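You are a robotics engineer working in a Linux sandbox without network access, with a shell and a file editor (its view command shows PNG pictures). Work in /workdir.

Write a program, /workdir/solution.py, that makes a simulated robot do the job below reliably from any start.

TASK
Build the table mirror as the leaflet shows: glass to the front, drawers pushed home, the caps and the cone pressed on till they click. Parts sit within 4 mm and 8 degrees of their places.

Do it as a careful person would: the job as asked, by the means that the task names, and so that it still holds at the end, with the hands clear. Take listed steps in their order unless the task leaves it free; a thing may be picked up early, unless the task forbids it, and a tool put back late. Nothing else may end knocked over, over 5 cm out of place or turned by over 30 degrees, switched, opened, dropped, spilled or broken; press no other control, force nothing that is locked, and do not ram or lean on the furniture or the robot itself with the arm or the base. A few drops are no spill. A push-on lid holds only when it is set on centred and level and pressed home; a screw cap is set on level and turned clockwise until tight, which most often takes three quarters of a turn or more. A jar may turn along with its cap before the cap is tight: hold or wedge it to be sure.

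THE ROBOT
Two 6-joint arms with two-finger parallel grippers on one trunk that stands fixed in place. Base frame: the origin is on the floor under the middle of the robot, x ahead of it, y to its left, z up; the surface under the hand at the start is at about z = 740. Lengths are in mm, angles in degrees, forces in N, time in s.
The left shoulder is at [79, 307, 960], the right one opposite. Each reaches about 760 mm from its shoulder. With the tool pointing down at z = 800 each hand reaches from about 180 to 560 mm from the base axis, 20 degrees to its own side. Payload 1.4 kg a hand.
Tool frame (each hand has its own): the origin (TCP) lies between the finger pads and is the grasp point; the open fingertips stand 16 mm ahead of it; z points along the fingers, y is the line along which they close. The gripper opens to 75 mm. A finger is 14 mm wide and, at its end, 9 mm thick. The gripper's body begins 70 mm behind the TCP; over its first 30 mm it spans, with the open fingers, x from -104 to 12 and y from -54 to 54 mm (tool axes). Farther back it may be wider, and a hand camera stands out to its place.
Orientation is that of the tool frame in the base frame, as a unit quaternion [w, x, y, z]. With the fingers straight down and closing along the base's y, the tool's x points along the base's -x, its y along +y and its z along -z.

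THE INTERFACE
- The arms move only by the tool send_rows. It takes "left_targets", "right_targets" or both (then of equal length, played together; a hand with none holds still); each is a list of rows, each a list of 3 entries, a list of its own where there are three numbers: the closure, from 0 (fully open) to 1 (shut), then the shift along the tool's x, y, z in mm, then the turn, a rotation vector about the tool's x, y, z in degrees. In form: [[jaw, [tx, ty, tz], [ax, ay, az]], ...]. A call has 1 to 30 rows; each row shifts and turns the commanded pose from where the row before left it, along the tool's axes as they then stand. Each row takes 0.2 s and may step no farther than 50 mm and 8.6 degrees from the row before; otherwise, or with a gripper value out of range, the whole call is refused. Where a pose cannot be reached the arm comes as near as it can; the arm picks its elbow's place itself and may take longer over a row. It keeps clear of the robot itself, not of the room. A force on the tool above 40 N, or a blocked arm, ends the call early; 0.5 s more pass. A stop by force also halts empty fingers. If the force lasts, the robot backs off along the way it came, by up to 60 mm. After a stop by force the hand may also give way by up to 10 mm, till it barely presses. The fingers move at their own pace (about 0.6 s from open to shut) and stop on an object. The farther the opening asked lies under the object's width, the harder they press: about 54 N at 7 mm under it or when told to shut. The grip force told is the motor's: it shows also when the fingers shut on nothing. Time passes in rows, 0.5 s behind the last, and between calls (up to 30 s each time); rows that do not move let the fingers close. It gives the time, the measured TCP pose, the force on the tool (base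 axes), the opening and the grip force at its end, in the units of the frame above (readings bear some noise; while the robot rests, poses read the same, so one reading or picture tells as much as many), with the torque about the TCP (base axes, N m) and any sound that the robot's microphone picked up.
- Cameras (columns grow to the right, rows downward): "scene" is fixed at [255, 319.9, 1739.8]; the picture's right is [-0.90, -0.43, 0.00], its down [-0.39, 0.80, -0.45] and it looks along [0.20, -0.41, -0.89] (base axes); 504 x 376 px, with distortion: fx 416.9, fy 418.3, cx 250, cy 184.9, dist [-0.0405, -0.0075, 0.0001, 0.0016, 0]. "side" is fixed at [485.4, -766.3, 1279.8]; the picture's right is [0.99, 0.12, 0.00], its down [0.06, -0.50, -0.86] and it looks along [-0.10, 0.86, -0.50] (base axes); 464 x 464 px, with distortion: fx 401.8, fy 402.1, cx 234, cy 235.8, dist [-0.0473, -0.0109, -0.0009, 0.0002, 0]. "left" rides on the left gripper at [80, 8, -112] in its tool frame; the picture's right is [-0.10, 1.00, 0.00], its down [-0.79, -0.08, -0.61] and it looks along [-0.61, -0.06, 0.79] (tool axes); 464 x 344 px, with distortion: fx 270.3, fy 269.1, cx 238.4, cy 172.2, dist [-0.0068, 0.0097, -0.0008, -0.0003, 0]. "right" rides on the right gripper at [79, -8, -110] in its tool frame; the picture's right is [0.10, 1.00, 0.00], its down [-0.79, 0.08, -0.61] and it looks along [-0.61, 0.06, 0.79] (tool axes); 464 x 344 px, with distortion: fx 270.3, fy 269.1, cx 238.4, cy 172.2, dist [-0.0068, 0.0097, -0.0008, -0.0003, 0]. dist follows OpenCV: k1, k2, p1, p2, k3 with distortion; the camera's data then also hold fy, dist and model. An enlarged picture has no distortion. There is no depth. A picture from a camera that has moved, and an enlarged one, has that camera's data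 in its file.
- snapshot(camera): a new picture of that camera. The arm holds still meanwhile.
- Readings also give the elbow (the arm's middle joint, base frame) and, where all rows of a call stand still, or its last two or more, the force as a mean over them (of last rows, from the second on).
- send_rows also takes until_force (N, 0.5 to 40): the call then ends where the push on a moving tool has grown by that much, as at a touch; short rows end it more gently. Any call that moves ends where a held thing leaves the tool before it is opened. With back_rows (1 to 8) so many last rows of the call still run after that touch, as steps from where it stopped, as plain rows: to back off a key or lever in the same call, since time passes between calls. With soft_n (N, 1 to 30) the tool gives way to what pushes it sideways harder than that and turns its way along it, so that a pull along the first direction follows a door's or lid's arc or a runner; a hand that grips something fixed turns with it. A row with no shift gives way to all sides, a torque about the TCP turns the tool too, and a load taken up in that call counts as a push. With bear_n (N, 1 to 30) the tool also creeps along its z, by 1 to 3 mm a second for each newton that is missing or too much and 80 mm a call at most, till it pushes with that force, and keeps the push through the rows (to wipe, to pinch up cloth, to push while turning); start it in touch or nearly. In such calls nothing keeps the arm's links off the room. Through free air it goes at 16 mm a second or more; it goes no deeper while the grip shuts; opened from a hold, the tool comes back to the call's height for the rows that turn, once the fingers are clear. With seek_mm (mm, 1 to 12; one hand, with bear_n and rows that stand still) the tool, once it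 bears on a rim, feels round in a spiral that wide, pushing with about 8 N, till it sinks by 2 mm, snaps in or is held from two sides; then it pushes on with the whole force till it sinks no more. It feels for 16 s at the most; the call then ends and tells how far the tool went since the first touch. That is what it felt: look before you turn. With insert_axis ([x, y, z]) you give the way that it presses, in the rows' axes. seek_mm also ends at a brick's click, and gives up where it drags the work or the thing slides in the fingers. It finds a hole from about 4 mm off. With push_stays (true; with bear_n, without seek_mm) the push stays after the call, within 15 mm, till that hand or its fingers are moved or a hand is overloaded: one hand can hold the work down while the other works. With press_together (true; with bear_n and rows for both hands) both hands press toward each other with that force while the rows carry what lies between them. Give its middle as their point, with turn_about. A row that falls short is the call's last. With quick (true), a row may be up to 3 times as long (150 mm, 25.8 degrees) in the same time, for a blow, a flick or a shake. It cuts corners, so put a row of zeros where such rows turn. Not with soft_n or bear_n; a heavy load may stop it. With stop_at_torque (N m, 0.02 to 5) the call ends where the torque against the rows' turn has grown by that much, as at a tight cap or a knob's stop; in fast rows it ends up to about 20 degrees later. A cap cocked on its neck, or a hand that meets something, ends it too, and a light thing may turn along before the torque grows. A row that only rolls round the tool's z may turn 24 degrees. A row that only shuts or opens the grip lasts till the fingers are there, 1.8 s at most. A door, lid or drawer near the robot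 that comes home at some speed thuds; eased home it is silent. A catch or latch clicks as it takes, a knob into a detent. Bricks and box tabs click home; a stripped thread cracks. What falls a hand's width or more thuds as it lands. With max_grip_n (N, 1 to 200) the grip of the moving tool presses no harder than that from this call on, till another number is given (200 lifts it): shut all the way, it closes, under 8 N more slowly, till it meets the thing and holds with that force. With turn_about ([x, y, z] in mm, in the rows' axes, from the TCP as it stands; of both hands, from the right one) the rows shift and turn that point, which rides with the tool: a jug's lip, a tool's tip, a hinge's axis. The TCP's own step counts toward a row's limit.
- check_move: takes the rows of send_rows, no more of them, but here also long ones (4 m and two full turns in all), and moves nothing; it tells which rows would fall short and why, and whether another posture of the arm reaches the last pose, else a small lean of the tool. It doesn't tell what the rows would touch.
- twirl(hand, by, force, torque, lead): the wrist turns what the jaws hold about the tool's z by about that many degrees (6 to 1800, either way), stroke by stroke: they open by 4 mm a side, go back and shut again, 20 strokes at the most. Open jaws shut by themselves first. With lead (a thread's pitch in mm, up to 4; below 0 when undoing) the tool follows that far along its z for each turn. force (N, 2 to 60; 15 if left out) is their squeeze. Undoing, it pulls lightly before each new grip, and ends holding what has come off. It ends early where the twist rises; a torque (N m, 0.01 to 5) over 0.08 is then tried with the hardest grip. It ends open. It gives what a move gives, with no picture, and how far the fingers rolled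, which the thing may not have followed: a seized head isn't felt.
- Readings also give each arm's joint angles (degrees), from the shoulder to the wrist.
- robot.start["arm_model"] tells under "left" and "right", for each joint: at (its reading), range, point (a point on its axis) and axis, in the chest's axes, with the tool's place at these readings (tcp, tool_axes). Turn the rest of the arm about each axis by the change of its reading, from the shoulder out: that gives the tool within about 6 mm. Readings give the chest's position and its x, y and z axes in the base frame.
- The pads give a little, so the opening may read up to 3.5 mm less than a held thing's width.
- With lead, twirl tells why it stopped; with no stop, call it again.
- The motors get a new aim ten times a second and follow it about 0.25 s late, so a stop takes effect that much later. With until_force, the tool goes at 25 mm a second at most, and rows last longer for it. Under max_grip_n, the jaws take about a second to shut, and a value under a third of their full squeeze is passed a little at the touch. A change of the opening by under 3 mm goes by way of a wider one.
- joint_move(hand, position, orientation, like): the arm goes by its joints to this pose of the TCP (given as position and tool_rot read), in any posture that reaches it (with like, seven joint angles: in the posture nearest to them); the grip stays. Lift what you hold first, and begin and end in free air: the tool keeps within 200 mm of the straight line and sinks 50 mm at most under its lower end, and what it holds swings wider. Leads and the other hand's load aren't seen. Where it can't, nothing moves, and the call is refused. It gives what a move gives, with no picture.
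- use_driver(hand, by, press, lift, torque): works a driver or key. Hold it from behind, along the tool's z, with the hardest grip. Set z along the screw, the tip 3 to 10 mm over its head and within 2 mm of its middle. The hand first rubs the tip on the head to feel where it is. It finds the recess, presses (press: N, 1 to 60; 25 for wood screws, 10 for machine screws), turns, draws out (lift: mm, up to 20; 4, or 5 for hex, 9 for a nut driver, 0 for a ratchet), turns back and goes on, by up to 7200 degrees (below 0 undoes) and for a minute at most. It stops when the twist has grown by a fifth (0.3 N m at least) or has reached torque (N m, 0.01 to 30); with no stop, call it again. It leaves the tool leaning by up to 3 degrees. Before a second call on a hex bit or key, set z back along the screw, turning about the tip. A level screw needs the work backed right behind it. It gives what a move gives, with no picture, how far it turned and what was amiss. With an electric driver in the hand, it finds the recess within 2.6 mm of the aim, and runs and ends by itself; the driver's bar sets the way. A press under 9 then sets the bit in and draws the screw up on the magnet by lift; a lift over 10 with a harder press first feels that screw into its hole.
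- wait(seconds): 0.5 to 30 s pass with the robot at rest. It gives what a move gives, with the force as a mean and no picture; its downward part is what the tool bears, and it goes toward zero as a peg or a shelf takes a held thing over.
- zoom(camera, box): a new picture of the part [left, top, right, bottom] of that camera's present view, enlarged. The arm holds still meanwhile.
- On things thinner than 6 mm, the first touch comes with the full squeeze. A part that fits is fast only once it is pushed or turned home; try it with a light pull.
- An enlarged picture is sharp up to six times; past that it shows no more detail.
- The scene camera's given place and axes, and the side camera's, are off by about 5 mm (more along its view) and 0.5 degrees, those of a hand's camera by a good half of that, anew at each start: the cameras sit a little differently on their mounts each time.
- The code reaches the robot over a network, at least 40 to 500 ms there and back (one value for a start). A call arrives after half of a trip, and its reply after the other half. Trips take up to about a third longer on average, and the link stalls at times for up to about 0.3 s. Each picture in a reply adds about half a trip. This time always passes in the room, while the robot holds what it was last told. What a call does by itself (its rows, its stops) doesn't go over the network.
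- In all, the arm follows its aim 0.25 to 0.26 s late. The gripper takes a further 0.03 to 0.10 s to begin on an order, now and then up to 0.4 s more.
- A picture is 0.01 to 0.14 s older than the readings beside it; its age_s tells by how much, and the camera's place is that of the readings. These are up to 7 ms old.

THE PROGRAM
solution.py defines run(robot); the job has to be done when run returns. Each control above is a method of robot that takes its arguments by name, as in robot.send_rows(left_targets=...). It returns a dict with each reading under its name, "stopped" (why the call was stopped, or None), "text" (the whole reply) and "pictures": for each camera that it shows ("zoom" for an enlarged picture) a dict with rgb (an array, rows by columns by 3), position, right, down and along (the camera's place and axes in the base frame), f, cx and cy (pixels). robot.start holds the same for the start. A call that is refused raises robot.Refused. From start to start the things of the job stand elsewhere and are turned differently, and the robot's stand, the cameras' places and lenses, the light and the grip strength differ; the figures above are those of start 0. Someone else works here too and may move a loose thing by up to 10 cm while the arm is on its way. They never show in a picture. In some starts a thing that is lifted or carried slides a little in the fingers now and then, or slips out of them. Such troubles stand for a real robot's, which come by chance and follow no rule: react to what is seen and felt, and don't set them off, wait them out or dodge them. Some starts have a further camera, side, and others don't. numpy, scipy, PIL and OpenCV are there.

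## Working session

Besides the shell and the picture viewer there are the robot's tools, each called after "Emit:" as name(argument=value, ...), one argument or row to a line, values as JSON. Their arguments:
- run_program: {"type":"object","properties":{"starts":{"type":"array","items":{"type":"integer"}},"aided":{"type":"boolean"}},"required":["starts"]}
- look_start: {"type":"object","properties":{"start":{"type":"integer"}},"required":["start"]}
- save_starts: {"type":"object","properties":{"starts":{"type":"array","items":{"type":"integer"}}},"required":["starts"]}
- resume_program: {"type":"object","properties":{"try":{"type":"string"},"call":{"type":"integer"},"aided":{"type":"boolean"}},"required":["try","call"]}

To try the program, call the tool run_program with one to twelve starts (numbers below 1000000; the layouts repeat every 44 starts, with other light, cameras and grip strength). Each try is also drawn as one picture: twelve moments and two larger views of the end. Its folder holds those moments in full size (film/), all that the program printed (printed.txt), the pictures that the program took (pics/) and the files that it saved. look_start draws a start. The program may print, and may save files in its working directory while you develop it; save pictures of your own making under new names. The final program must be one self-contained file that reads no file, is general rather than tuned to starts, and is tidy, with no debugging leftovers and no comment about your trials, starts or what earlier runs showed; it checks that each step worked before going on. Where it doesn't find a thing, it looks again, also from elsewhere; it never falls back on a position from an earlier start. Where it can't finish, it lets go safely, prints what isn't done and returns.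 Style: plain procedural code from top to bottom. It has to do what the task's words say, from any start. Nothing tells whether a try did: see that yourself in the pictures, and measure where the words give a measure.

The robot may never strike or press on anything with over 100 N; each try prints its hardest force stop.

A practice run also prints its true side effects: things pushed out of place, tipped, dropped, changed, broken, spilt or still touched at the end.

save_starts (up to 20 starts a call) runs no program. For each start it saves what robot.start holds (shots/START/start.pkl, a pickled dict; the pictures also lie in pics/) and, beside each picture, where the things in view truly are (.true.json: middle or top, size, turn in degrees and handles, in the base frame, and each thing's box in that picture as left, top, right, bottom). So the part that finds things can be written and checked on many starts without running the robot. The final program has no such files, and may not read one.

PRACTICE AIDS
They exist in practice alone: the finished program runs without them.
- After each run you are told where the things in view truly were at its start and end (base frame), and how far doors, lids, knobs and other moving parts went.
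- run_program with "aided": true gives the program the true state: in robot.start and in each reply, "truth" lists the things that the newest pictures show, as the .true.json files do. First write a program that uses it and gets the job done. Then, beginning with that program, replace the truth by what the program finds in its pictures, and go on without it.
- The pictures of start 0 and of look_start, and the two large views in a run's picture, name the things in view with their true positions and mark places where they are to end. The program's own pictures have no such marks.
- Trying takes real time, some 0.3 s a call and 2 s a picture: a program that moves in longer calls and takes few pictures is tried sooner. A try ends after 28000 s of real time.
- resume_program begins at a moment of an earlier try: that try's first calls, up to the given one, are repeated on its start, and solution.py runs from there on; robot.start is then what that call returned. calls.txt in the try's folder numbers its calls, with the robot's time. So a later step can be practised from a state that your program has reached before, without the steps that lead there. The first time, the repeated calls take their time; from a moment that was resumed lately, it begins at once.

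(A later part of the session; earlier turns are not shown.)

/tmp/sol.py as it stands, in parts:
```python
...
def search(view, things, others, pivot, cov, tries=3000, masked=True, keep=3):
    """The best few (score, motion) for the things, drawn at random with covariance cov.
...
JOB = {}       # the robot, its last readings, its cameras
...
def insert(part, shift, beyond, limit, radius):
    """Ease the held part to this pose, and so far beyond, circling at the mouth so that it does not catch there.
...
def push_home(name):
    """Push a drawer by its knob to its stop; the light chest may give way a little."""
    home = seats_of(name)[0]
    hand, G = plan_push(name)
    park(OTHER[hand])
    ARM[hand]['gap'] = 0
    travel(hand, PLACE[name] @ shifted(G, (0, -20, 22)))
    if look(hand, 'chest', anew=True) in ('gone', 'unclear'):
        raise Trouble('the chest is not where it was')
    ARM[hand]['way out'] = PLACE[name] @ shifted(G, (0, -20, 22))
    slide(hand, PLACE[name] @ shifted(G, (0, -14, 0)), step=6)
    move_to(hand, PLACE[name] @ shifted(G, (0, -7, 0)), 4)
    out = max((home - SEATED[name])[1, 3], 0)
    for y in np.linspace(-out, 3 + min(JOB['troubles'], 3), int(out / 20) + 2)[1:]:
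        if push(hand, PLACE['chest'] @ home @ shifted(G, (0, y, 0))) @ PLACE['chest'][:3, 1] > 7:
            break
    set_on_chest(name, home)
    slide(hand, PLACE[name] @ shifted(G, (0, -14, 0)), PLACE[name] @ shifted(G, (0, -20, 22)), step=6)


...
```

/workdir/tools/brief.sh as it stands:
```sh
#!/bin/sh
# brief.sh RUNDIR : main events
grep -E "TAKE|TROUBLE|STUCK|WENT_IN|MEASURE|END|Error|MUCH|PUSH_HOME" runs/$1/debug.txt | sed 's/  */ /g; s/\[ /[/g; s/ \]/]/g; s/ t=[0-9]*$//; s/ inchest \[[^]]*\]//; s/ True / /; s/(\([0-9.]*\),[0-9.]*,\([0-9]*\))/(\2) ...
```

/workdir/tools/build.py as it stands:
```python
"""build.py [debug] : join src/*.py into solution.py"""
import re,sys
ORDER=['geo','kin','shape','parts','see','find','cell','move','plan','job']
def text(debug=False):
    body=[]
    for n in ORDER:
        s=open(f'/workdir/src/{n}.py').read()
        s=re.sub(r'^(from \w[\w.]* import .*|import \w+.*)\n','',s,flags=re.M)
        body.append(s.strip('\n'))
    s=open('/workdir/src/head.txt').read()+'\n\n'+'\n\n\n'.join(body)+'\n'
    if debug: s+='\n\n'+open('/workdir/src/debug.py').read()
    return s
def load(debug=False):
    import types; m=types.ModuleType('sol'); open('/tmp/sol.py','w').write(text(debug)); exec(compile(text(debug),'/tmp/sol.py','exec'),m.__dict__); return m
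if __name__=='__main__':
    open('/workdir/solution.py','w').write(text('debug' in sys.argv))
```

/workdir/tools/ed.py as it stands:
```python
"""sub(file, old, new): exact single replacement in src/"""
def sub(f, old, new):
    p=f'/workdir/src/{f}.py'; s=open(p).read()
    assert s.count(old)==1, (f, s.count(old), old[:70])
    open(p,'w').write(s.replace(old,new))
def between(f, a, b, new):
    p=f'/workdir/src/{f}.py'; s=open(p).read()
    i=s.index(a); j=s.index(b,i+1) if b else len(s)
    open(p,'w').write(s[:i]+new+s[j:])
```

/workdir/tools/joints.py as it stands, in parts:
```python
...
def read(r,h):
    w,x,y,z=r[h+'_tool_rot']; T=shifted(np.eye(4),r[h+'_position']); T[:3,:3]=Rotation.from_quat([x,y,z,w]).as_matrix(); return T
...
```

```bash
cd /workdir; cat src/move.py
```

```text
from cell import *


# ---------------------------------------------------------------- keeping clear

def block(xs, ys, zs):
    return make_shape([(box(xs, ys, zs), '')], step=200, skin_step=500)


# the table, the board, and the space beside the board in which other things may stand (in the board's frame)
GROUND = [block((-900, 900), (-200, 900), (-90, -8)), block((-300, 300), (-150, 150), (-20, 0))]
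LEFT_OF = [block((-400, 0), (-140, 330), (-8, 85)), block((-400, -50), (-140, 330), (-8, 142))]
RIGHT_OF = block((0, 400), (-200, 330), (-8, 45))
BEHIND = make_shape([(np.vstack([box((-260, 280), (0, 300), (-8,)), box((-260, 280), (70, 300), (260,))]), '')],
                    step=200, skin_step=500)


BARE = (-325, 195)     # how far to the left of the board's middle, and behind it, the table is sure to be bare


def note_elbow_room():
    """The table is likely to be bare as far out as a part lies on it, and a little farther."""
    pts = np.vstack([apply(inv(PLACE['board']) @ PLACE[name], shape_of(name)['corners']) for name in PLACE if name != 'board'])
    left, back = JOB.get('elbow room', BARE)
    JOB['elbow room'] = min(left, pts[:, 0].min() - 34), max(back, pts[:, 1].max() + 25)


def hand_at(hand, T, gap):
    return gripper_at(T, gap, 'hulls') + [(SHAPES['bracket'], T), (SHAPES['camera'], T @ ARM[hand]['mount'])]


def wall_room(probes, left, back, far):
    walls = [(LEFT_OF[0], (left, 0, 0)), (LEFT_OF[1], (left, 0, 0)), (RIGHT_OF, (335, 0, 0)), (BEHIND, (0, back, 0))]
    return min(distance_to(shape, PLACE['board'] @ pose(at), probes, far) for shape, at in walls) + 4


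def room_round(pieces, but=(), far=25.0):
    """Least distance, up to far, of the (shape, pose) pieces from the things and from what is beside the board."""
    probes = np.vstack([apply(T, shape['probes']) for shape, T in pieces])
    room = wall_room(probes, *BARE, far)
    if room < 6:
        room = min(6 + room / 12, wall_room(probes, *JOB['elbow room'], far))
    return min([room] + [distance_between(piece, thing(name), far) for piece in pieces for name in PLACE
                         if name != 'board' and name not in but])


def over_ground(pieces):
    probes = np.vstack([apply(T, shape['probes']) for shape, T in pieces])
    return min(distance_to(shape, PLACE['board'], probes) for shape in GROUND)


def arm_room(hand, T, but=()):
    """Least distance of the wrist and the forearm from the things."""
    frames = links(hand, inverse(hand, T))
    elbow, wrist, last = (frames[i][:3, 3] for i in (2, 3, 4))
    pts = np.array([last, wrist, 0.7 * wrist + 0.3 * elbow])
    return min(distance_to(*thing(name), pts, 80) for name in PLACE if name not in but) - 42


def trunk_room(hand, T):
    """Least distance of the hand from the robot's trunk, as the hand truly lies and as the robot reads it."""
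    return min(distance_to(*TRUNK, apply(at, shape['probes'])) - spare - (13 if k < 3 else 0)
               for tool, spare in ((T, 3), (forward(hand, joints_for(hand, T)), 0))
               for k, (shape, at) in enumerate(hand_at(hand, tool, 75) + load_of(hand, tool)))


def arms_apart(hand, T):
    """Least distance of the arm with its tool at T from the other arm, beyond what the robot by itself keeps between them."""
    chains, ends = [], [(-80, 0, -85), (40, 0, -115), (0, 0, -30)]
    for side, tool in ((hand, T), (OTHER[hand], tool_pose(OTHER[hand]))):
        elbow, wrist, last = (frame[:3, 3] for frame in links(side, inverse(side, tool))[2:5])
        chains.append(np.vstack([elbow, (elbow + wrist) / 2, wrist, last, apply(tool, ends)]))
    room = np.linalg.norm(chains[0][:, None] - chains[1], axis=2).min() - 175
    return max(room, 6 + room / 25)


def clearance(hand, T):
    pieces = hand_at(hand, T, ARM[hand]['gap']) + load_of(hand, T)
    return min(room_round(pieces), over_ground(pieces), arm_room(hand, T), trunk_room(hand, T), arms_apart(hand, T))


# ---------------------------------------------------------------- moving

def aim_of(hand):
    """The joint readings that the arm would have if it touched nothing."""
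    return read_joints(hand) if ARM[hand].get('aim') is None else ARM[hand]['aim']


def jaw_of(hand):
    return 1 - ARM[hand]['gap'] / 75 if HELD.get('hand') != hand else 1.0


def still_held():
    return read_gap(HELD['hand']) > max(HELD['way']['width'] - 5.5, 1.0)


def rows_through(hand, joints):
    rows, last = [], forward(hand, aim_of(hand))
    for q in joints:
        T = forward(hand, q)
        rows.append([float(jaw_of(hand)), (inv(last) @ T)[:3, 3].tolist(), rotvec(inv(last) @ T).tolist()])
        last = T
    return rows


def play(hand, rows, **options):
    """Send the rows; tells whether they were stopped at a touch that was asked for."""
    ARM[hand]['aim'] = None
    for first in range(0, len(rows), 30):
        reply = command('send_rows', **{hand + '_targets': rows[first:first + 30]}, **options)
        stopped = reply['stopped']
        if 'would meet' in reply['text']:
            raise Trouble(f'the {hand} hand came too near the trunk or the other arm')
        if HELD.get('hand') == hand and not still_held():
            JOB['drops'][HELD['name']] = middle_of(shape_of(HELD['name']), held_pose())
            raise Trouble(f"the {HELD['name']} has left the fingers")
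        if stopped and 'until_force' not in options:
            raise Trouble(f'the {hand} arm was stopped: {stopped}')
        if stopped:
            return True
    return False


def line(A, B, step):
    distance, angle = gap_between(A, B)
    n = int(max(distance / step, angle / min(5, step / 4))) + 1
    return np.array([blend(A, B, (i + 1) / n) for i in range(n)])


def slide(hand, *stops, step=12.0, **options):
    """Go straight from each true pose to the next."""
    stops = [pose_at(hand, aim_of(hand)), *stops]
    poses = np.vstack([line(A, B, step) for A, B in zip(stops, stops[1:])])
    return play(hand, rows_through(hand, joints_for(hand, poses)), **options)


def push(hand, *stops, step=3.0):
    """Aim at the poses though something may be in the way; gives how far the soft arm stays behind the last."""
    slide(hand, *stops, step=step)
    ARM[hand]['aim'] = joints_for(hand, stops[-1])
    return stops[-1][:3, 3] - tool_pose(hand)[:3, 3]


def move_to(hand, T, step=12.0, within=1.3):
    """Go straight to T and take up what the soft joints leave over; tells whether nothing held the hand off."""
    for tries in range(3):
        distance, angle = gap_between(tool_pose(hand), T)
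        if tries and distance > 5:
            return False
        if distance < within and angle < within / 1.5:
            break
        slide(hand, T, step=step)
    return True


def set_gap(hand, gap):
    ARM[hand]['gap'], aim = float(np.clip(gap, 0, 75)), ARM[hand].get('aim')
    play(hand, [[jaw_of(hand), [0, 0, 0], [0, 0, 0]]])
    ARM[hand]['aim'] = aim


def toward_shoulder(hand, T):
    return unit((BASE_X - T[0, 3], SIDE[hand] * BASE_Y - T[1, 3], 0))


def raised(hand, T, height):
    """T lifted by the height; where the joints ask for it, drawn toward the shoulder or lifted less."""
    inward = toward_shoulder(hand, T)
    options = sorted(box(np.linspace(0, height, 8), range(0, 200, 10), (0,)), key=lambda o: 3 * o[0] + o[1])
    poses = np.array([shifted(T, (height - less) * UP + d * inward) for less, d, _ in options])
    return poses[np.minimum(margin_of(joints_for(hand, poses)), 3).argmax()]


def leg(hand, qa, qb, step=24.0):
    """Joint angles from one posture to another: along a straight line where the joints allow it."""
    joints = np.vstack([qa, joints_for(hand, line(pose_at(hand, qa), pose_at(hand, qb), step))])
    if np.abs(np.diff(joints, axis=0)).max() < 12 and margin_of(joints).min() > min(margin_of(joints[[0, -1]]).min(), 4) - 1:
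        return joints[1:]
    turn = np.abs(qb - qa)
    return np.linspace(qa, qb, int(max(turn[:3].sum() * 8 / step, turn.sum() / 7)) + 2)[1:]


def bends(hand, start, goal):
    """Postures by way of which to go from one pose to another: none, then ever higher ones, then with the arm folded."""
    yield []
    for height in max(start[2, 3], goal[2, 3]) + np.array([0, 25, 50, 85, 125, 170]):
        up, down = ([raised(hand, T, lift) for lift in sorted({min(height - T[2, 3], 75), height - T[2, 3]})] for T in (start, goal))
        yield [joints_for(hand, T) for T in up + down[::-1]]
    yield [np.r_[joints_for(hand, T)[0], PARKED[1:5], joints_for(hand, T)[5]] for T in (start, goal)]


def route(hand, goal):
    """The lowest way to the goal that keeps clear, as joint angles, with its least clearance."""
    start, best = tool_pose(hand), (-999.0, None)
    enough = min(16, clearance(hand, start) - 2, clearance(hand, goal) - 2)
    for between in bends(hand, start, goal):
        postures = [read_joints(hand), *between, joints_for(hand, goal)]
        joints = np.vstack([leg(hand, a, b) for a, b in zip(postures, postures[1:])])
        room = 99.0
        for q in joints:
            room = min(room, clearance(hand, pose_at(hand, q)))
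            if room < best[0]:
                break
        best = max(best, (room, joints), key=lambda b: b[0])
        if best[0] >= enough:
            break
    return best[1], best[0] - min(enough, 5)


def travel(hand, goal):
    joints, room = route(hand, goal)
    if room < 0:
        raise Trouble(f'the {hand} hand has no free way')
    ARM[hand]['way out'] = None
    play(hand, rows_through(hand, joints))
    if HELD.get('hand') != hand and abs(read_gap(hand) - ARM[hand]['gap']) > 4:
        set_gap(hand, ARM[hand]['gap'])


def park(hand):
    if np.abs(read_joints(hand) - PARKED).max() < 4:
        return
    if 'board' in PLACE:
        travel(hand, pose_at(hand, PARKED))
    else:
        play(hand, rows_through(hand, np.linspace(read_joints(hand), PARKED, 24)[1:]))


def park_both():
    """Park the hands, first the one that has the freer way."""
    for hand in sorted(SIDE, key=lambda hand: -route(hand, pose_at(hand, PARKED))[1]) if 'board' in PLACE else SIDE:
        park(hand)


def viewpoint(hand, spot, distances, headings, pitches=(0, 12, 24)):
    """A free pose from which the hand's camera sees the spot a little above the fingers, or None."""
    for heading, distance, pitch in box(headings, distances, pitches):
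        T = tool_down((0, 0, 0), heading, pitch)
        T = shifted(T, spot - apply(T @ ARM[hand]['mount'], distance * unit((0, -0.2, 1))))
        if margin_of(joints_for(hand, T)) > 8 and clearance(hand, T) > 20:
            return T
    return None


def stand_off(hand, T):
    """A free pose above T, and near it."""
    ahead = unit(T[:3, :3] @ (-1, 0, 1) * (1, 1, 0))
    for up, on in sorted(box((45, 80, 120), (0, -40, 40), (0,))[:, :2], key=np.linalg.norm):
        at = raised(hand, shifted(T, on * ahead), up)
        if margin_of(joints_for(hand, at)) > 2 and clearance(hand, at) > 12:
            return at
    return T


def watch(T):
    """Bring the free hand, if it has a way, to where it best sees the load of the tool at T from another side."""
    holder, hand = HELD['hand'], OTHER[HELD['hand']]
    load = load_of(holder, T)
    middle, others = middle_of(*load[0]), [part + (1.2,) for part in gripper_at(T, read_gap(holder))] + screens()

    def worth(at):
        rays = (unit(middle - apply(tool, ARM[side]['mount'][:3, 3])) for side, tool in ((holder, T), (hand, at)))
        return outline(sight_of(hand, at), load, others)[2].sum() * np.linalg.norm(np.cross(*rays))

    ARM[hand]['gap'], spot = 75, (middle + middle_of(*thing('chest'))) / 2
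    headings = (50, 35, 65, 20, 80)[:max(5 - JOB['troubles'], 0)]
    poses = [viewpoint(hand, spot, (420, 480, 360), [-SIDE[hand] * heading], (32, 22, 42)) for heading in headings]
    for at in sorted((at for at in poses if at is not None), key=worth, reverse=True):
        if route(hand, at)[1] >= 0:
            return travel(hand, at)
```

```bash
cd /workdir; python3 - <<'E'
import re,glob,numpy as np
rows=[]
for f in sorted(glob.glob('runs/03[3-7]_*/debug.txt')+glob.glob('runs/040_*/debug.txt')):
    L=open(f).read().split('\n')
    for i,l in enumerate(L):
        if 'PUSH_HOME' in l:
            seg=L[i+1:i+45]; j=next((k for k,x in enumerate(seg) if 'INSPECT' in x or 'TROUBLE' in x),None)
            if j is None or 'TROUBLE' in seg[j]: continue
            mv=next((x for x in seg[j:] if 'chest moved' in x),None); me=next((x for x in seg[j:] if 'MEASURE' in x and ' off ' in x),None)
            if not mv or not me: continue
            d=np.array(re.search(r'\[([^]]*)\] est',mv)[1].split(),float); o=np.array(re.search(r'off \[([^]]*)\]',me)[1].split(),float)
            rows.append((f[5:17],l.split()[2],np.hypot(d[0],d[1]),d[5],o[1]))
a=np.array([r[2:] for r in rows]); print(len(a))
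print('chest shift pct',np.percentile(a[:,0],[5,25,50,75,95,100]).round(1)); print('chest turn',np.percentile(abs(a[:,1]),[5,25,50,75,95,100]).round(1))
print('off y pct',np.percentile(a[:,2],[0,2,5,10,25,50,75,95]).round(1))
for r in rows:
    if r[4]<-0.8: print(r)
E
```

```text
123
chest shift pct [0.3 0.6 0.9 1.3 2.2 3.3]
chest turn [0.  0.1 0.1 0.3 0.6 2. ]
off y pct [-2.2 -2.1 -1.7 -1.2  0.   0.5  0.8  1.1]
('033_start20/', 'green', np.float64(0.9848857801796105), np.float64(-0.2), np.float64(-1.5))
('033_start22/', 'pink', np.float64(1.3038404810405297), np.float64(-0.1), np.float64(-1.1))
('033_start22/', 'green', np.float64(3.2140317359976396), np.float64(-2.0), np.float64(-1.3))
('033_start23/', 'purple', np.float64(0.58309518948453), np.float64(0.4), np.float64(-1.6))
('033_start24/', 'green', np.float64(1.6155494421403511), np.float64(-0.0), np.float64(-2.2))
('035_start31/', 'green', np.float64(1.3601470508735445), np.float64(-0.0), np.float64(-1.8))
('036_start102', 'green', np.float64(0.1414213562373095), np.float64(-0.2), np.float64(-1.3))
('036_start104', 'green', np.float64(0.7810249675906654), np.float64(0.0), np.float64(-2.2))
('036_start90/', 'green', np.float64(1.2083045973594573), np.float64(-0.3), np.float64(-2.1))
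('037_start89/', 'green', np.float64(1.004987562112089), np.float64(-0.7), np.float64(-1.7))
('037_start89/', 'purple', np.float64(1.8027756377319946), np.float64(-0.3), np.float64(-2.0))
('037_start93/', 'pink', np.float64(0.9848857801796105), np.float64(0.0), np.float64(-1.0))
('037_start95/', 'green', np.float64(1.6401219466856725), np.float64(-0.5), np.float64(-1.2))
('040_start100', 'pink', np.float64(2.195449840010015), np.float64(-0.3), np.float64(-1.2))
('040_start107', 'green', np.float64(0.5), np.float64(-0.3), np.float64(-1.9))
```

```bash
cd /workdir; sh tools/brief.sh 040_start110 MEASURE | head -70; grep -n "SET_CHEST\|chest moved" runs/040_start110/debug.txt | head -20 | cut -c1-150
```

```text
[33] TAKE dish left pitch 12 w 44.2 cost 0.5
[54] TAKE chest right pitch 12 w 22.4 cost 24.7
[75] TAKE green right pitch 30 w 3 cost 6.4
[94] green moved MUCH [1.7 -2.3 0.5 -1.8 0.1 0.3] r[0.6 -1.7 50.1]
[94] TROUBLE the green cannot be brought to its place
[104] TAKE green right pitch 40 w 3 cost 17.0
[107] green moved MUCH [1.5 -6.7 1.1 -0.3 0.4 1.4] r[0.4 -2.1 51.1]
[114] held green slid MUCH [-4.1 0.3 3.7 0.1 -2.3 -0.3] r[-0.1 1.8 50.4]
[123] green moved MUCH [-3.6 -3.5 -0. -1.5 0.4 1.7] r[0.3 -1.6 51.5]
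[123] TAKE green right pitch 15 w 3 cost 6.7
[126] green moved MUCH [3.2 0.9 0.7 0.3 -0.3 -1.2] r[0.4 -1.1 50.3]
[133] held green slid MUCH [0.4 -0.7 3.4 1.3 -1. 0.1] r[1.1 1.1 49.6]
[145] TROUBLE the green cannot be brought to its place
[155] TAKE chest right pitch 12 w 22.4 cost 34.1
[175] TAKE pink left pitch 12 w 58 cost 8.7
[212] WENT_IN pink []
[217] PUSH_HOME pink
[229] TAKE green right pitch 0 w 3 cost 10.4
[249] TAKE green right pitch 12 w 58 cost 8.3
[258] TROUBLE the green has left the fingers
[272] TAKE green right pitch 12 w 58 cost 8.7
[284] held green slid MUCH [-0.1 -0.1 0.9 0. 2.9 0.1] r[-3.3 0.2 -0.]
[303] WENT_IN green []
[308] PUSH_HOME green
[320] TAKE purple left pitch 15 w 3 cost 10.1
[339] TAKE purple right pitch 12 w 58 cost 8.4
[352] held purple slid MUCH [-0.1 -0.1 0.8 -0. 3. -0.] r[-3.2 0.4 -0.2]
[376] WENT_IN purple []
[381] PUSH_HOME purple
[395] TAKE cone right pitch 12 w 23.8 cost 3.0
[409] held cone slid MUCH [2. -0.7 7.3 -6.4 -10.5 -0.] r[12.8 -3.2 90.3]
[427] WENT_IN cone ['snap']
[432] TAKE dish left pitch 12 w 44.2 cost 0.0
[466] WENT_IN dish []
[471] TAKE post 1 right pitch 24 w 13.8 cost 0.0
[476] post 1 moved MUCH [-0.7 1.1 -0.2 1.9 2.4 -0.1] r[0. 0.2 -9.5]
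[498] WENT_IN post 1 []
[503] TAKE post 2 right pitch 24 w 13.8 cost 0.0
[507] post 2 moved MUCH [-0.7 0.7 0.3 1. 3. 1.9] r[-0. -0.7 -9.2]
[533] WENT_IN post 2 []
[538] TAKE mirror right pitch 30 w 9.8 cost 0.0
[554] held mirror slid MUCH [-1. -0. 3.5 -0. -6.4 -0.] r[-0.2 6.1 0.]
[567] STUCK mirror []
[590] WENT_IN mirror []
[601] TAKE cap 2 right pitch -12 w 26.6 cost 1.0
[630] STUCK cap 2 []
[641] WENT_IN cap 2 ['snap']
[646] TAKE cap 1 right pitch -12 w 26.6 cost 2.3
[677] WENT_IN cap 1 ['snap']
[691] END t=1024 cpu=216
37:[33] SET_CHEST t=52
72:[59]    chest moved [ 0.2  0.3 -0.  -0.  -0.2  0.1] est [ 396.5 -104.1  784.8] y171.3 t0.8
75:[61]    chest moved [-0.1 -0.2 -0.1  0.  -0.  -0.1] est [ 396.4 -104.3  784.7] y171.3 t0.8
95:[75]    chest moved [-0.4 -1.3  0.   0.   0.   0.2] est [372.1 -78.7 785. ] y-139.8 t0.0
135:[104] SET_CHEST t=185
206:[155] SET_CHEST t=266
210:[158]    chest moved [ 0.3  0.   0.   0.   0.  -0.3] est [ 347.4 -131.2  785. ] y-139.6 t0.0
213:[160]    chest moved [ 0.1 -0.3  0.   0.   0.  -0.2] est [ 347.5 -131.5  785. ] y-139.7 t0.0
234:[175]    chest moved [ 0.2 -2.   0.   0.   0.   0.3] est [408.8 -91.4 785. ] y-79.7 t0.0
252:[187]    chest moved [ 0.7 -1.2 -0.   0.   0.  -0.1] est [409.5 -92.6 785. ] y-79.7 t0.0
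254:[188]    chest moved [ 0.2 -0.2 -0.   0.   0.  -0. ] est [409.7 -92.9 785. ] y-79.7 t0.0
259:[190]    chest moved [ 0.3 -0.6  0.   0.   0.  -0.3] est [410.  -93.4 785. ] y-80.0 t0.0
261:[192]    chest moved [ 0.4  1.4  0.   0.   0.  -0.2] est [410.4 -92.  785. ] y-80.2 t0.0
266:[195]    chest moved [ 0.  -0.8  0.   0.   0.  -0.1] est [410.4 -92.8 785. ] y-80.3 t0.0
268:[197]    chest moved [-0.4  0.4  0.   0.   0.   0.1] est [410.  -92.4 785. ] y-80.2 t0.0
273:[200]    chest moved [ 0.3 -0.5  0.   0.   0.   0. ] est [410.3 -92.9 785. ] y-80.2 t0.0
275:[202]    chest moved [ 0.1  0.8  0.   0.   0.  -0.2] est [410.4 -92.1 785. ] y-80.4 t0.0
280:[205]    chest moved [ 0.1 -0.6 -0.   0.   0.   0. ] est [410.5 -92.6 785. ] y-80.4 t0.0
282:[207]    chest moved [-0.4  0.2 -0.   0.   0.   0. ] est [410.1 -92.4 785. ] y-80.3 t0.0
299:[217]    chest moved [-1.2  0.   0.   0.   0.   0.6] est [408.9 -92.4 785. ] y-79.7 t0.0
```

```bash
cd /workdir; python3 - <<'E'
import sys; sys.path.insert(0,'tools')
from ed import *
sub('job',"np.linspace(-out, 3 + min(JOB['troubles'], 3), int(out / 20) + 2)","np.linspace(-out, 5 + min(JOB['troubles'], 2), int(out / 20) + 2)")
E
python3 tools/build.py debug; cat runs/040_start97/printed.txt | head -3; tail -3 runs/040_start97/calls.txt | cut -c1-200
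```

```text
The mirror is built.
539 795.2 s snapshot
540 795.9 s zoom
541 800.5 s send_rows
```

Emit:
run_program(
  starts=[176,177,178,179,180,181,182,183],
  aided=false,
)

```text
start 176: the program ran to its end; ended at 805 s after 493 calls; force stops 0; side effects: none; picture: runs/041_start176/film.png
truly, at the start (base frame, mm): cream drawer chest middle [517.0, -57.0, 785.0], turned -89.0 degrees; green mini drawer middle [396.0, 186.0, 765.0], turned -89.0 degrees; pink mini drawer middle [543.0, 189.0, 765.0], turned -89.0 degrees; purple mini drawer middle [397.0, 96.0, 765.0], turned -89.0 degrees; gold mirror post middle [485.0, -232.0, 805.0], turned -89.0 degrees; gold mirror post middle [486.0, -312.0, 805.0], turned -89.0 degrees; round pink mirror middle [576.0, -271.0, 812.0], turned -89.0 degrees; blue earring dish middle [373.0, -65.0, 756.0], turned 11.0 degrees; white post cap middle [369.0, -204.0, 759.0], turned -6.0 degrees; white post cap middle [386.0, -269.0, 759.0], turned -89.0 degrees; yellow ring cone middle [387.0, -329.0, 773.0], turned -89.0 degrees; wooden parts stand middle [531.0, -272.0, 781.0], turned -89.0 degrees; white washing basket middle [575.0, 390.0, 785.0], turned 180.0 degrees; lilac t-shirt middle [598.0, 398.0, 788.0]; green felt board middle [472.0, -68.0, 744.0], turned -89.0 degrees; folded lilac t-shirt middle [519.0, -584.0, 769.0], turned -89.0 degrees
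truly, at the end (base frame, mm): cream drawer chest middle [451.0, -96.0, 785.0], turned -129.0 degrees; green mini drawer middle [486.0, -42.0, 777.0], turned -130.0 degrees; pink mini drawer middle [446.0, -92.0, 777.0], turned -129.0 degrees; purple mini drawer middle [405.0, -142.0, 777.0], turned -128.0 degrees; gold mirror post middle [424.0, -170.0, 853.0], turned -129.0 degrees; gold mirror post middle [517.0, -55.0, 853.0], turned 50.0 degrees; round pink mirror middle [470.0, -113.0, 885.0], turned -129.0 degrees; blue earring dish middle [461.0, -53.0, 808.0], turned -30.0 degrees; white post cap middle [424.0, -170.0, 910.0], turned -47.0 degrees; white post cap middle [517.0, -55.0, 910.0], turned -53.0 degrees; yellow ring cone middle [402.0, -121.0, 825.0], turned 157.0 degrees
Trouble: the cap 2 is not seen where it was
The mirror is built.

start 177: the program ran to its end; ended at 639 s after 331 calls; force stops 0; side effects: none; picture: runs/041_start177/film.png
truly, at the start (base frame, mm): cream drawer chest middle [373.0, 108.0, 785.0], turned 170.0 degrees; green mini drawer middle [340.0, 339.0, 765.0], turned -95.0 degrees; pink mini drawer middle [487.0, 326.0, 765.0], turned -95.0 degrees; purple mini drawer middle [332.0, 249.0, 765.0], turned -95.0 degrees; gold mirror post middle [384.0, -87.0, 805.0], turned -95.0 degrees; gold mirror post middle [377.0, -166.0, 805.0], turned -95.0 degrees; round pink mirror middle [470.0, -135.0, 812.0], turned -95.0 degrees; blue earring dish middle [382.0, 3.0, 756.0], turned -83.0 degrees; white post cap middle [274.0, -45.0, 759.0], turned -37.0 degrees; white post cap middle [281.0, -112.0, 759.0], turned -95.0 degrees; yellow ring cone middle [265.0, -155.0, 773.0], turned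 9.0 degrees; green felt board middle [389.0, 79.0, 744.0], turned -95.0 degrees; folded lilac t-shirt middle [419.0, -434.0, 769.0], turned -89.0 degrees; folded lilac t-shirt middle [436.0, -429.0, 749.0], turned -91.0 degrees; wooden parts stand middle [425.0, -131.0, 781.0], turned -95.0 degrees; table mirror leaflet middle [722.0, 40.0, 873.0], turned -100.0 degrees
truly, at the end (base frame, mm): cream drawer chest middle [389.0, 74.0, 785.0], turned -96.0 degrees; green mini drawer middle [340.0, 339.0, 765.0], turned -95.0 degrees; pink mini drawer middle [481.0, 311.0, 765.0], turned -95.0 degrees; purple mini drawer middle [332.0, 249.0, 765.0], turned -95.0 degrees; gold mirror post middle [384.0, -87.0, 805.0], turned -95.0 degrees; gold mirror post middle [377.0, -166.0, 805.0], turned -95.0 degrees; round pink mirror middle [470.0, -135.0, 812.0], turned -95.0 degrees; blue earring dish middle [523.0, 218.0, 756.0], turned -71.0 degrees; white post cap middle [274.0, -45.0, 759.0], turned -37.0 degrees; white post cap middle [281.0, -112.0, 759.0], turned -95.0 degrees; yellow ring cone middle [265.0, -155.0, 773.0], turned 9.0 degrees; folded lilac t-shirt middle [419.0, -434.0, 769.0], turned -89.0 degrees; folded lilac t-shirt middle [436.0, -429.0, 749.0], turned -91.0 degrees; wooden parts stand middle [425.0, -131.0, 781.0], turned -95.0 degrees; white washing basket middle [475.0, 540.0, 785.0], turned -180.0 degrees; green felt board middle [389.0, 79.0, 744.0], turned -95.0 degrees
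Trouble: the chest is not seen where it was
Trouble: the chest is not seen where it was
Trouble: the chest is not seen where it was
Trouble: the chest is not seen where it was
Trouble: the chest is not seen where it was
Trouble: the chest is not seen where it was
Trouble: the chest has left the fingers
Trouble: the chest is not seen where it was
Trouble: the chest does not stand where it was put
Trouble: the place for the pink drawer is not where it was
Trouble: the place for the pink drawer is not where it was
Trouble: the place for the pink drawer is not where it was
Not done: mirror, post 1, post 2, green drawer, pink drawer, purple drawer, dish, cone, cap 1, cap 2

start 178: the program ran to its end; ended at 890 s after 529 calls; force stops 0; side effects: none; picture: runs/041_start178/film.png
truly, at the start (base frame, mm): cream drawer chest middle [433.0, 42.0, 785.0], turned 171.0 degrees; green mini drawer middle [422.0, 273.0, 765.0], turned -93.0 degrees; pink mini drawer middle [569.0, 265.0, 765.0], turned -93.0 degrees; purple mini drawer middle [417.0, 184.0, 765.0], turned -93.0 degrees; gold mirror post middle [480.0, -151.0, 805.0], turned -93.0 degrees; gold mirror post middle [475.0, -231.0, 805.0], turned -93.0 degrees; round pink mirror middle [568.0, -196.0, 812.0], turned -93.0 degrees; blue earring dish middle [701.0, 305.0, 748.0], turned -9.0 degrees; white post cap middle [363.0, -130.0, 759.0], turned 160.0 degrees; white post cap middle [378.0, -180.0, 759.0], turned -93.0 degrees; yellow ring cone middle [375.0, -240.0, 773.0], turned -93.0 degrees; folded lilac t-shirt middle [519.0, -484.0, 769.0], turned -89.0 degrees; white washing basket middle [575.0, 490.0, 785.0], turned 180.0 degrees; lilac t-shirt middle [598.0, 498.0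, 788.0]; folded lilac t-shirt middle [536.0, -479.0, 749.0], turned -91.0 degrees
truly, at the end (base frame, mm): cream drawer chest middle [480.0, 10.0, 785.0], turned -93.0 degrees; green mini drawer middle [477.0, 75.0, 777.0], turned -93.0 degrees; pink mini drawer middle [473.0, 9.0, 777.0], turned -93.0 degrees; purple mini drawer middle [470.0, -54.0, 777.0], turned -94.0 degrees; gold mirror post middle [502.0, -65.0, 853.0], turned -93.0 degrees; gold mirror post middle [510.0, 82.0, 853.0], turned -93.0 degrees; round pink mirror middle [506.0, 8.0, 885.0], turned -93.0 degrees; blue earring dish middle [464.0, 50.0, 808.0], turned -42.0 degrees; white post cap middle [502.0, -65.0, 910.0], turned 127.0 degrees; white post cap middle [510.0, 82.0, 910.0], turned -83.0 degrees; yellow ring cone middle [455.0, -39.0, 825.0], turned -156.0 degrees; folded lilac t-shirt middle [519.0, -484.0, 769.0], turned -89.0 degrees
Trouble: the green drawer has left the fingers
Trouble: the cap 2 is not seen where it was
The mirror is built.

start 179: the program ran to its end; ended at 979 s after 498 calls; force stops 0; side effects: none; picture: runs/041_start179/film.png
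truly, at the start (base frame, mm): cream drawer chest middle [519.0, 85.0, 782.0], turned -93.0 degrees; green mini drawer middle [317.0, 245.0, 765.0], turned -92.0 degrees; pink mini drawer middle [464.0, 239.0, 765.0], turned -92.0 degrees; purple mini drawer middle [313.0, 155.0, 765.0], turned -92.0 degrees; gold mirror post middle [381.0, -178.0, 805.0], turned -92.0 degrees; gold mirror post middle [378.0, -258.0, 805.0], turned -92.0 degrees; round pink mirror middle [469.0, -222.0, 812.0], turned -92.0 degrees; blue earring dish middle [284.0, -75.0, 756.0], turned 135.0 degrees; white post cap middle [294.0, -143.0, 759.0], turned -66.0 degrees; white post cap middle [280.0, -209.0, 759.0], turned -92.0 degrees; yellow ring cone middle [274.0, -259.0, 773.0], turned -103.0 degrees; wooden parts stand middle [424.0, -220.0, 781.0], turned -92.0 degrees; green felt board middle [378.0, -13.0, 744.0], turned -92.0 degrees
truly, at the end (base frame, mm): cream drawer chest middle [413.0, -9.0, 785.0], turned -143.0 degrees; green mini drawer middle [460.0, 36.0, 777.0], turned -144.0 degrees; pink mini drawer middle [409.0, -3.0, 777.0], turned -144.0 degrees; purple mini drawer middle [359.0, -42.0, 777.0], turned -142.0 degrees; gold mirror post middle [370.0, -74.0, 853.0], turned -143.0 degrees; gold mirror post middle [488.0, 15.0, 853.0], turned -143.0 degrees; round pink mirror middle [431.0, -28.0, 885.0], turned -143.0 degrees; blue earring dish middle [434.0, 32.0, 808.0], turned -158.0 degrees; white post cap middle [370.0, -74.0, 910.0], turned -133.0 degrees; white post cap middle [488.0, 15.0, 910.0], turned -130.0 degrees; yellow ring cone middle [360.0, -21.0, 825.0], turned 130.0 degrees; folded lilac t-shirt middle [419.0, -534.0, 769.0], turned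 -89.0 degrees; white washing basket middle [475.0, 440.0, 785.0], turned 180.0 degrees; wooden parts stand middle [425.0, -220.0, 781.0], turned -92.0 degrees; folded lilac t-shirt middle [436.0, -529.0, 749.0], turned -91.0 degrees; lilac t-shirt middle [498.0, 448.0, 788.0]
The mirror is built.

start 180: the program ran to its end; ended at 652 s after 427 calls; force stops 0; side effects: none; picture: runs/041_start180/film.png
truly, at the start (base frame, mm): cream drawer chest middle [440.0, 40.0, 785.0], turned -146.0 degrees; green mini drawer middle [351.0, 297.0, 765.0], turned -90.0 degrees; pink mini drawer middle [498.0, 298.0, 765.0], turned -90.0 degrees; purple mini drawer middle [352.0, 207.0, 765.0], turned -90.0 degrees; gold mirror post middle [436.0, -122.0, 805.0], turned -90.0 degrees; gold mirror post middle [437.0, -202.0, 805.0], turned -90.0 degrees; round pink mirror middle [527.0, -161.0, 812.0], turned -90.0 degrees; blue earring dish middle [584.0, 226.0, 753.0], turned -10.0 degrees; white post cap middle [336.0, -98.0, 759.0], turned -90.0 degrees; white post cap middle [336.0, -139.0, 759.0], turned -172.0 degrees; yellow ring cone middle [355.0, -218.0, 773.0], turned -93.0 degrees; folded lilac t-shirt middle [469.0, -484.0, 769.0], turned -89.0 degrees; white washing basket middle [525.0, 490.0, 785.0], turned 180.0 degrees; lilac t-shirt middle [548.0, 498.0, 788.0]; folded lilac t-shirt middle [486.0, -479.0, 749.0], turned -91.0 degrees
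truly, at the end (base frame, mm): cream drawer chest middle [440.0, 40.0, 785.0], turned -146.0 degrees; green mini drawer middle [489.0, 81.0, 777.0], turned -147.0 degrees; pink mini drawer middle [436.0, 45.0, 777.0], turned -146.0 degrees; purple mini drawer middle [383.0, 9.0, 777.0], turned -146.0 degrees; gold mirror post middle [517.0, 60.0, 854.0], turned 34.0 degrees; gold mirror post middle [394.0, -23.0, 854.0], turned -146.0 degrees; round pink mirror middle [455.0, 18.0, 885.0], turned -146.0 degrees; blue earring dish middle [464.0, 78.0, 808.0], turned -81.0 degrees; white post cap middle [393.0, -24.0, 910.0], turned -176.0 degrees; white post cap middle [517.0, 60.0, 910.0], turned -77.0 degrees; yellow ring cone middle [387.0, 30.0, 825.0], turned -90.0 degrees; folded lilac t-shirt middle [469.0, -484.0, 769.0], turned -89.0 degrees; folded lilac t-shirt middle [486.0, -479.0, 749.0], turned -91.0 degrees
The mirror is built.

start 181: the program ran to its end; ended at 482 s after 211 calls; force stops 0; side effects: none; picture: runs/041_start181/film.png
truly, at the start (base frame, mm): cream drawer chest middle [430.0, 37.0, 785.0], turned -91.0 degrees; green mini drawer middle [318.0, 284.0, 765.0], turned -91.0 degrees; pink mini drawer middle [465.0, 281.0, 765.0], turned -91.0 degrees; purple mini drawer middle [316.0, 194.0, 765.0], turned -91.0 degrees; gold mirror post middle [392.0, -138.0, 805.0], turned -91.0 degrees; gold mirror post middle [390.0, -218.0, 805.0], turned -91.0 degrees; round pink mirror middle [481.0, -179.0, 812.0], turned -91.0 degrees; blue earring dish middle [311.0, 86.0, 756.0], turned 53.0 degrees; white post cap middle [292.0, -111.0, 759.0], turned -91.0 degrees; white post cap middle [291.0, -171.0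, 759.0], turned -91.0 degrees; yellow ring cone middle [273.0, -230.0, 773.0], turned 17.0 degrees; green felt board middle [385.0, 28.0, 744.0], turned -91.0 degrees; wooden parts stand middle [436.0, -179.0, 781.0], turned -91.0 degrees; table mirror leaflet middle [665.0, -53.0, 873.0], turned -92.0 degrees; folded lilac t-shirt middle [419.0, -484.0, 769.0], turned -89.0 degrees; folded lilac t-shirt middle [436.0, -479.0, 749.0], turned -91.0 degrees
truly, at the end (base frame, mm): cream drawer chest middle [470.0, 44.0, 785.0], turned -91.0 degrees; green mini drawer middle [318.0, 284.0, 765.0], turned -91.0 degrees; pink mini drawer middle [463.0, 45.0, 777.0], turned -92.0 degrees; purple mini drawer middle [316.0, 194.0, 765.0], turned -91.0 degrees; gold mirror post middle [392.0, -138.0, 805.0], turned -91.0 degrees; gold mirror post middle [390.0, -218.0, 805.0], turned -91.0 degrees; round pink mirror middle [481.0, -179.0, 812.0], turned -91.0 degrees; blue earring dish middle [508.0, 206.0, 756.0], turned 83.0 degrees; white post cap middle [292.0, -111.0, 759.0], turned -91.0 degrees; white post cap middle [291.0, -171.0, 759.0], turned -91.0 degrees; yellow ring cone middle [273.0, -230.0, 773.0], turned 17.0 degrees; folded lilac t-shirt middle [419.0, -484.0, 769.0], turned -89.0 degrees; folded lilac t-shirt middle [436.0, -479.0, 749.0], turned -91.0 degrees; white washing basket middle [475.0, 490.0, 785.0], turned -180.0 degrees; wooden parts stand middle [436.0, -179.0, 781.0], turned -91.0 degrees; lilac t-shirt middle [497.0, 498.0, 788.0]
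Trouble: the chest is not where it was
Trouble: the chest is not where it was
Trouble: the chest is not where it was
Trouble: the chest is not where it was
Trouble: the chest is not where it was
Trouble: the chest is not where it was
Trouble: the chest is not where it was
Trouble: the chest is not where it was
Trouble: the chest is not where it was
Trouble: the chest is not where it was
Trouble: the chest is not where it was
Trouble: the chest is not where it was
Not done: mirror, post 1, post 2, green drawer, pink drawer, purple drawer, dish, cone, cap 1, cap 2

start 182: the program ran to its end; ended at 836 s after 533 calls; force stops 0; side effects: none; picture: runs/041_start182/film.png
truly, at the start (base frame, mm): cream drawer chest middle [453.0, 69.0, 785.0], turned -31.0 degrees; green mini drawer middle [381.0, 298.0, 765.0], turned -94.0 degrees; pink mini drawer middle [549.0, 290.0, 765.0], turned -9.0 degrees; purple mini drawer middle [374.0, 209.0, 765.0], turned -94.0 degrees; gold mirror post middle [433.0, -126.0, 805.0], turned -94.0 degrees; gold mirror post middle [428.0, -206.0, 805.0], turned -94.0 degrees; round pink mirror middle [520.0, -172.0, 812.0], turned -94.0 degrees; blue earring dish middle [278.0, 15.0, 755.0], turned 154.0 degrees; white post cap middle [335.0, -94.0, 759.0], turned -94.0 degrees; white post cap middle [331.0, -154.0, 759.0], turned -94.0 degrees; yellow ring cone middle [327.0, -214.0, 773.0], turned -94.0 degrees; folded lilac t-shirt middle [469.0, -484.0, 769.0], turned -89.0 degrees; folded lilac t-shirt middle [486.0, -479.0, 749.0], turned -91.0 degrees; white washing basket middle [525.0, 490.0, 785.0], turned 180.0 degrees; lilac t-shirt middle [548.0, 498.0, 788.0]; wooden parts stand middle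 [475.0, -169.0, 781.0], turned -94.0 degrees
truly, at the end (base frame, mm): cream drawer chest middle [448.0, 54.0, 785.0], turned -134.0 degrees; green mini drawer middle [487.0, 104.0, 777.0], turned -134.0 degrees; pink mini drawer middle [443.0, 59.0, 777.0], turned -135.0 degrees; purple mini drawer middle [398.0, 12.0, 777.0], turned -134.0 degrees; gold mirror post middle [518.0, 89.0, 853.0], turned 46.0 degrees; gold mirror post middle [416.0, -18.0, 853.0], turned -134.0 degrees; round pink mirror middle [466.0, 35.0, 885.0], turned -134.0 degrees; blue earring dish middle [462.0, 96.0, 808.0], turned 106.0 degrees; white post cap middle [416.0, -18.0, 910.0], turned -93.0 degrees; white post cap middle [518.0, 89.0, 910.0], turned 12.0 degrees; yellow ring cone middle [397.0, 33.0, 825.0], turned 162.0 degrees; folded lilac t-shirt middle [469.0, -484.0, 769.0], turned -89.0 degrees; folded lilac t-shirt middle [486.0, -479.0, 749.0], turned -91.0 degrees
Trouble: the dish is not seen where it was
Trouble: the chest is not seen where it was
The mirror is built.

start 183: the program ran to its end; ended at 811 s after 528 calls; force stops 0; side effects: none; picture: runs/041_start183/film.png
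truly, at the start (base frame, mm): cream drawer chest middle [546.0, 47.0, 785.0], turned -98.0 degrees; green mini drawer middle [342.0, 296.0, 765.0], turned -90.0 degrees; pink mini drawer middle [489.0, 297.0, 765.0], turned -90.0 degrees; purple mini drawer middle [343.0, 206.0, 765.0], turned -90.0 degrees; gold mirror post middle [428.0, -123.0, 805.0], turned -90.0 degrees; gold mirror post middle [429.0, -203.0, 805.0], turned -90.0 degrees; round pink mirror middle [518.0, -162.0, 812.0], turned -90.0 degrees; blue earring dish middle [442.0, 199.0, 756.0], turned -138.0 degrees; white post cap middle [328.0, -99.0, 759.0], turned -90.0 degrees; white post cap middle [322.0, -168.0, 759.0], turned 88.0 degrees; yellow ring cone middle [329.0, -219.0, 773.0], turned -90.0 degrees; green felt board middle [417.0, 42.0, 744.0], turned -90.0 degrees; wooden parts stand middle [473.0, -163.0, 781.0], turned -90.0 degrees; folded lilac t-shirt middle [469.0, -484.0, 769.0], turned -89.0 degrees
truly, at the end (base frame, mm): cream drawer chest middle [477.0, 47.0, 785.0], turned -90.0 degrees; green mini drawer middle [471.0, 112.0, 777.0], turned -91.0 degrees; pink mini drawer middle [471.0, 48.0, 777.0], turned -90.0 degrees; purple mini drawer middle [470.0, -17.0, 777.0], turned -91.0 degrees; gold mirror post middle [504.0, 121.0, 853.0], turned -90.0 degrees; gold mirror post middle [503.0, -26.0, 853.0], turned -90.0 degrees; round pink mirror middle [503.0, 48.0, 885.0], turned -90.0 degrees; blue earring dish middle [458.0, 88.0, 808.0], turned -168.0 degrees; white post cap middle [503.0, -26.0, 910.0], turned -60.0 degrees; white post cap middle [504.0, 121.0, 910.0], turned 132.0 degrees; yellow ring cone middle [455.0, -2.0, 825.0], turned 165.0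 degrees; folded lilac t-shirt middle [469.0, -484.0, 769.0], turned -89.0 degrees; folded lilac t-shirt middle [486.0, -479.0, 749.0], turned -91.0 degrees
Trouble: the cone has left the fingers
The mirror is built.
```

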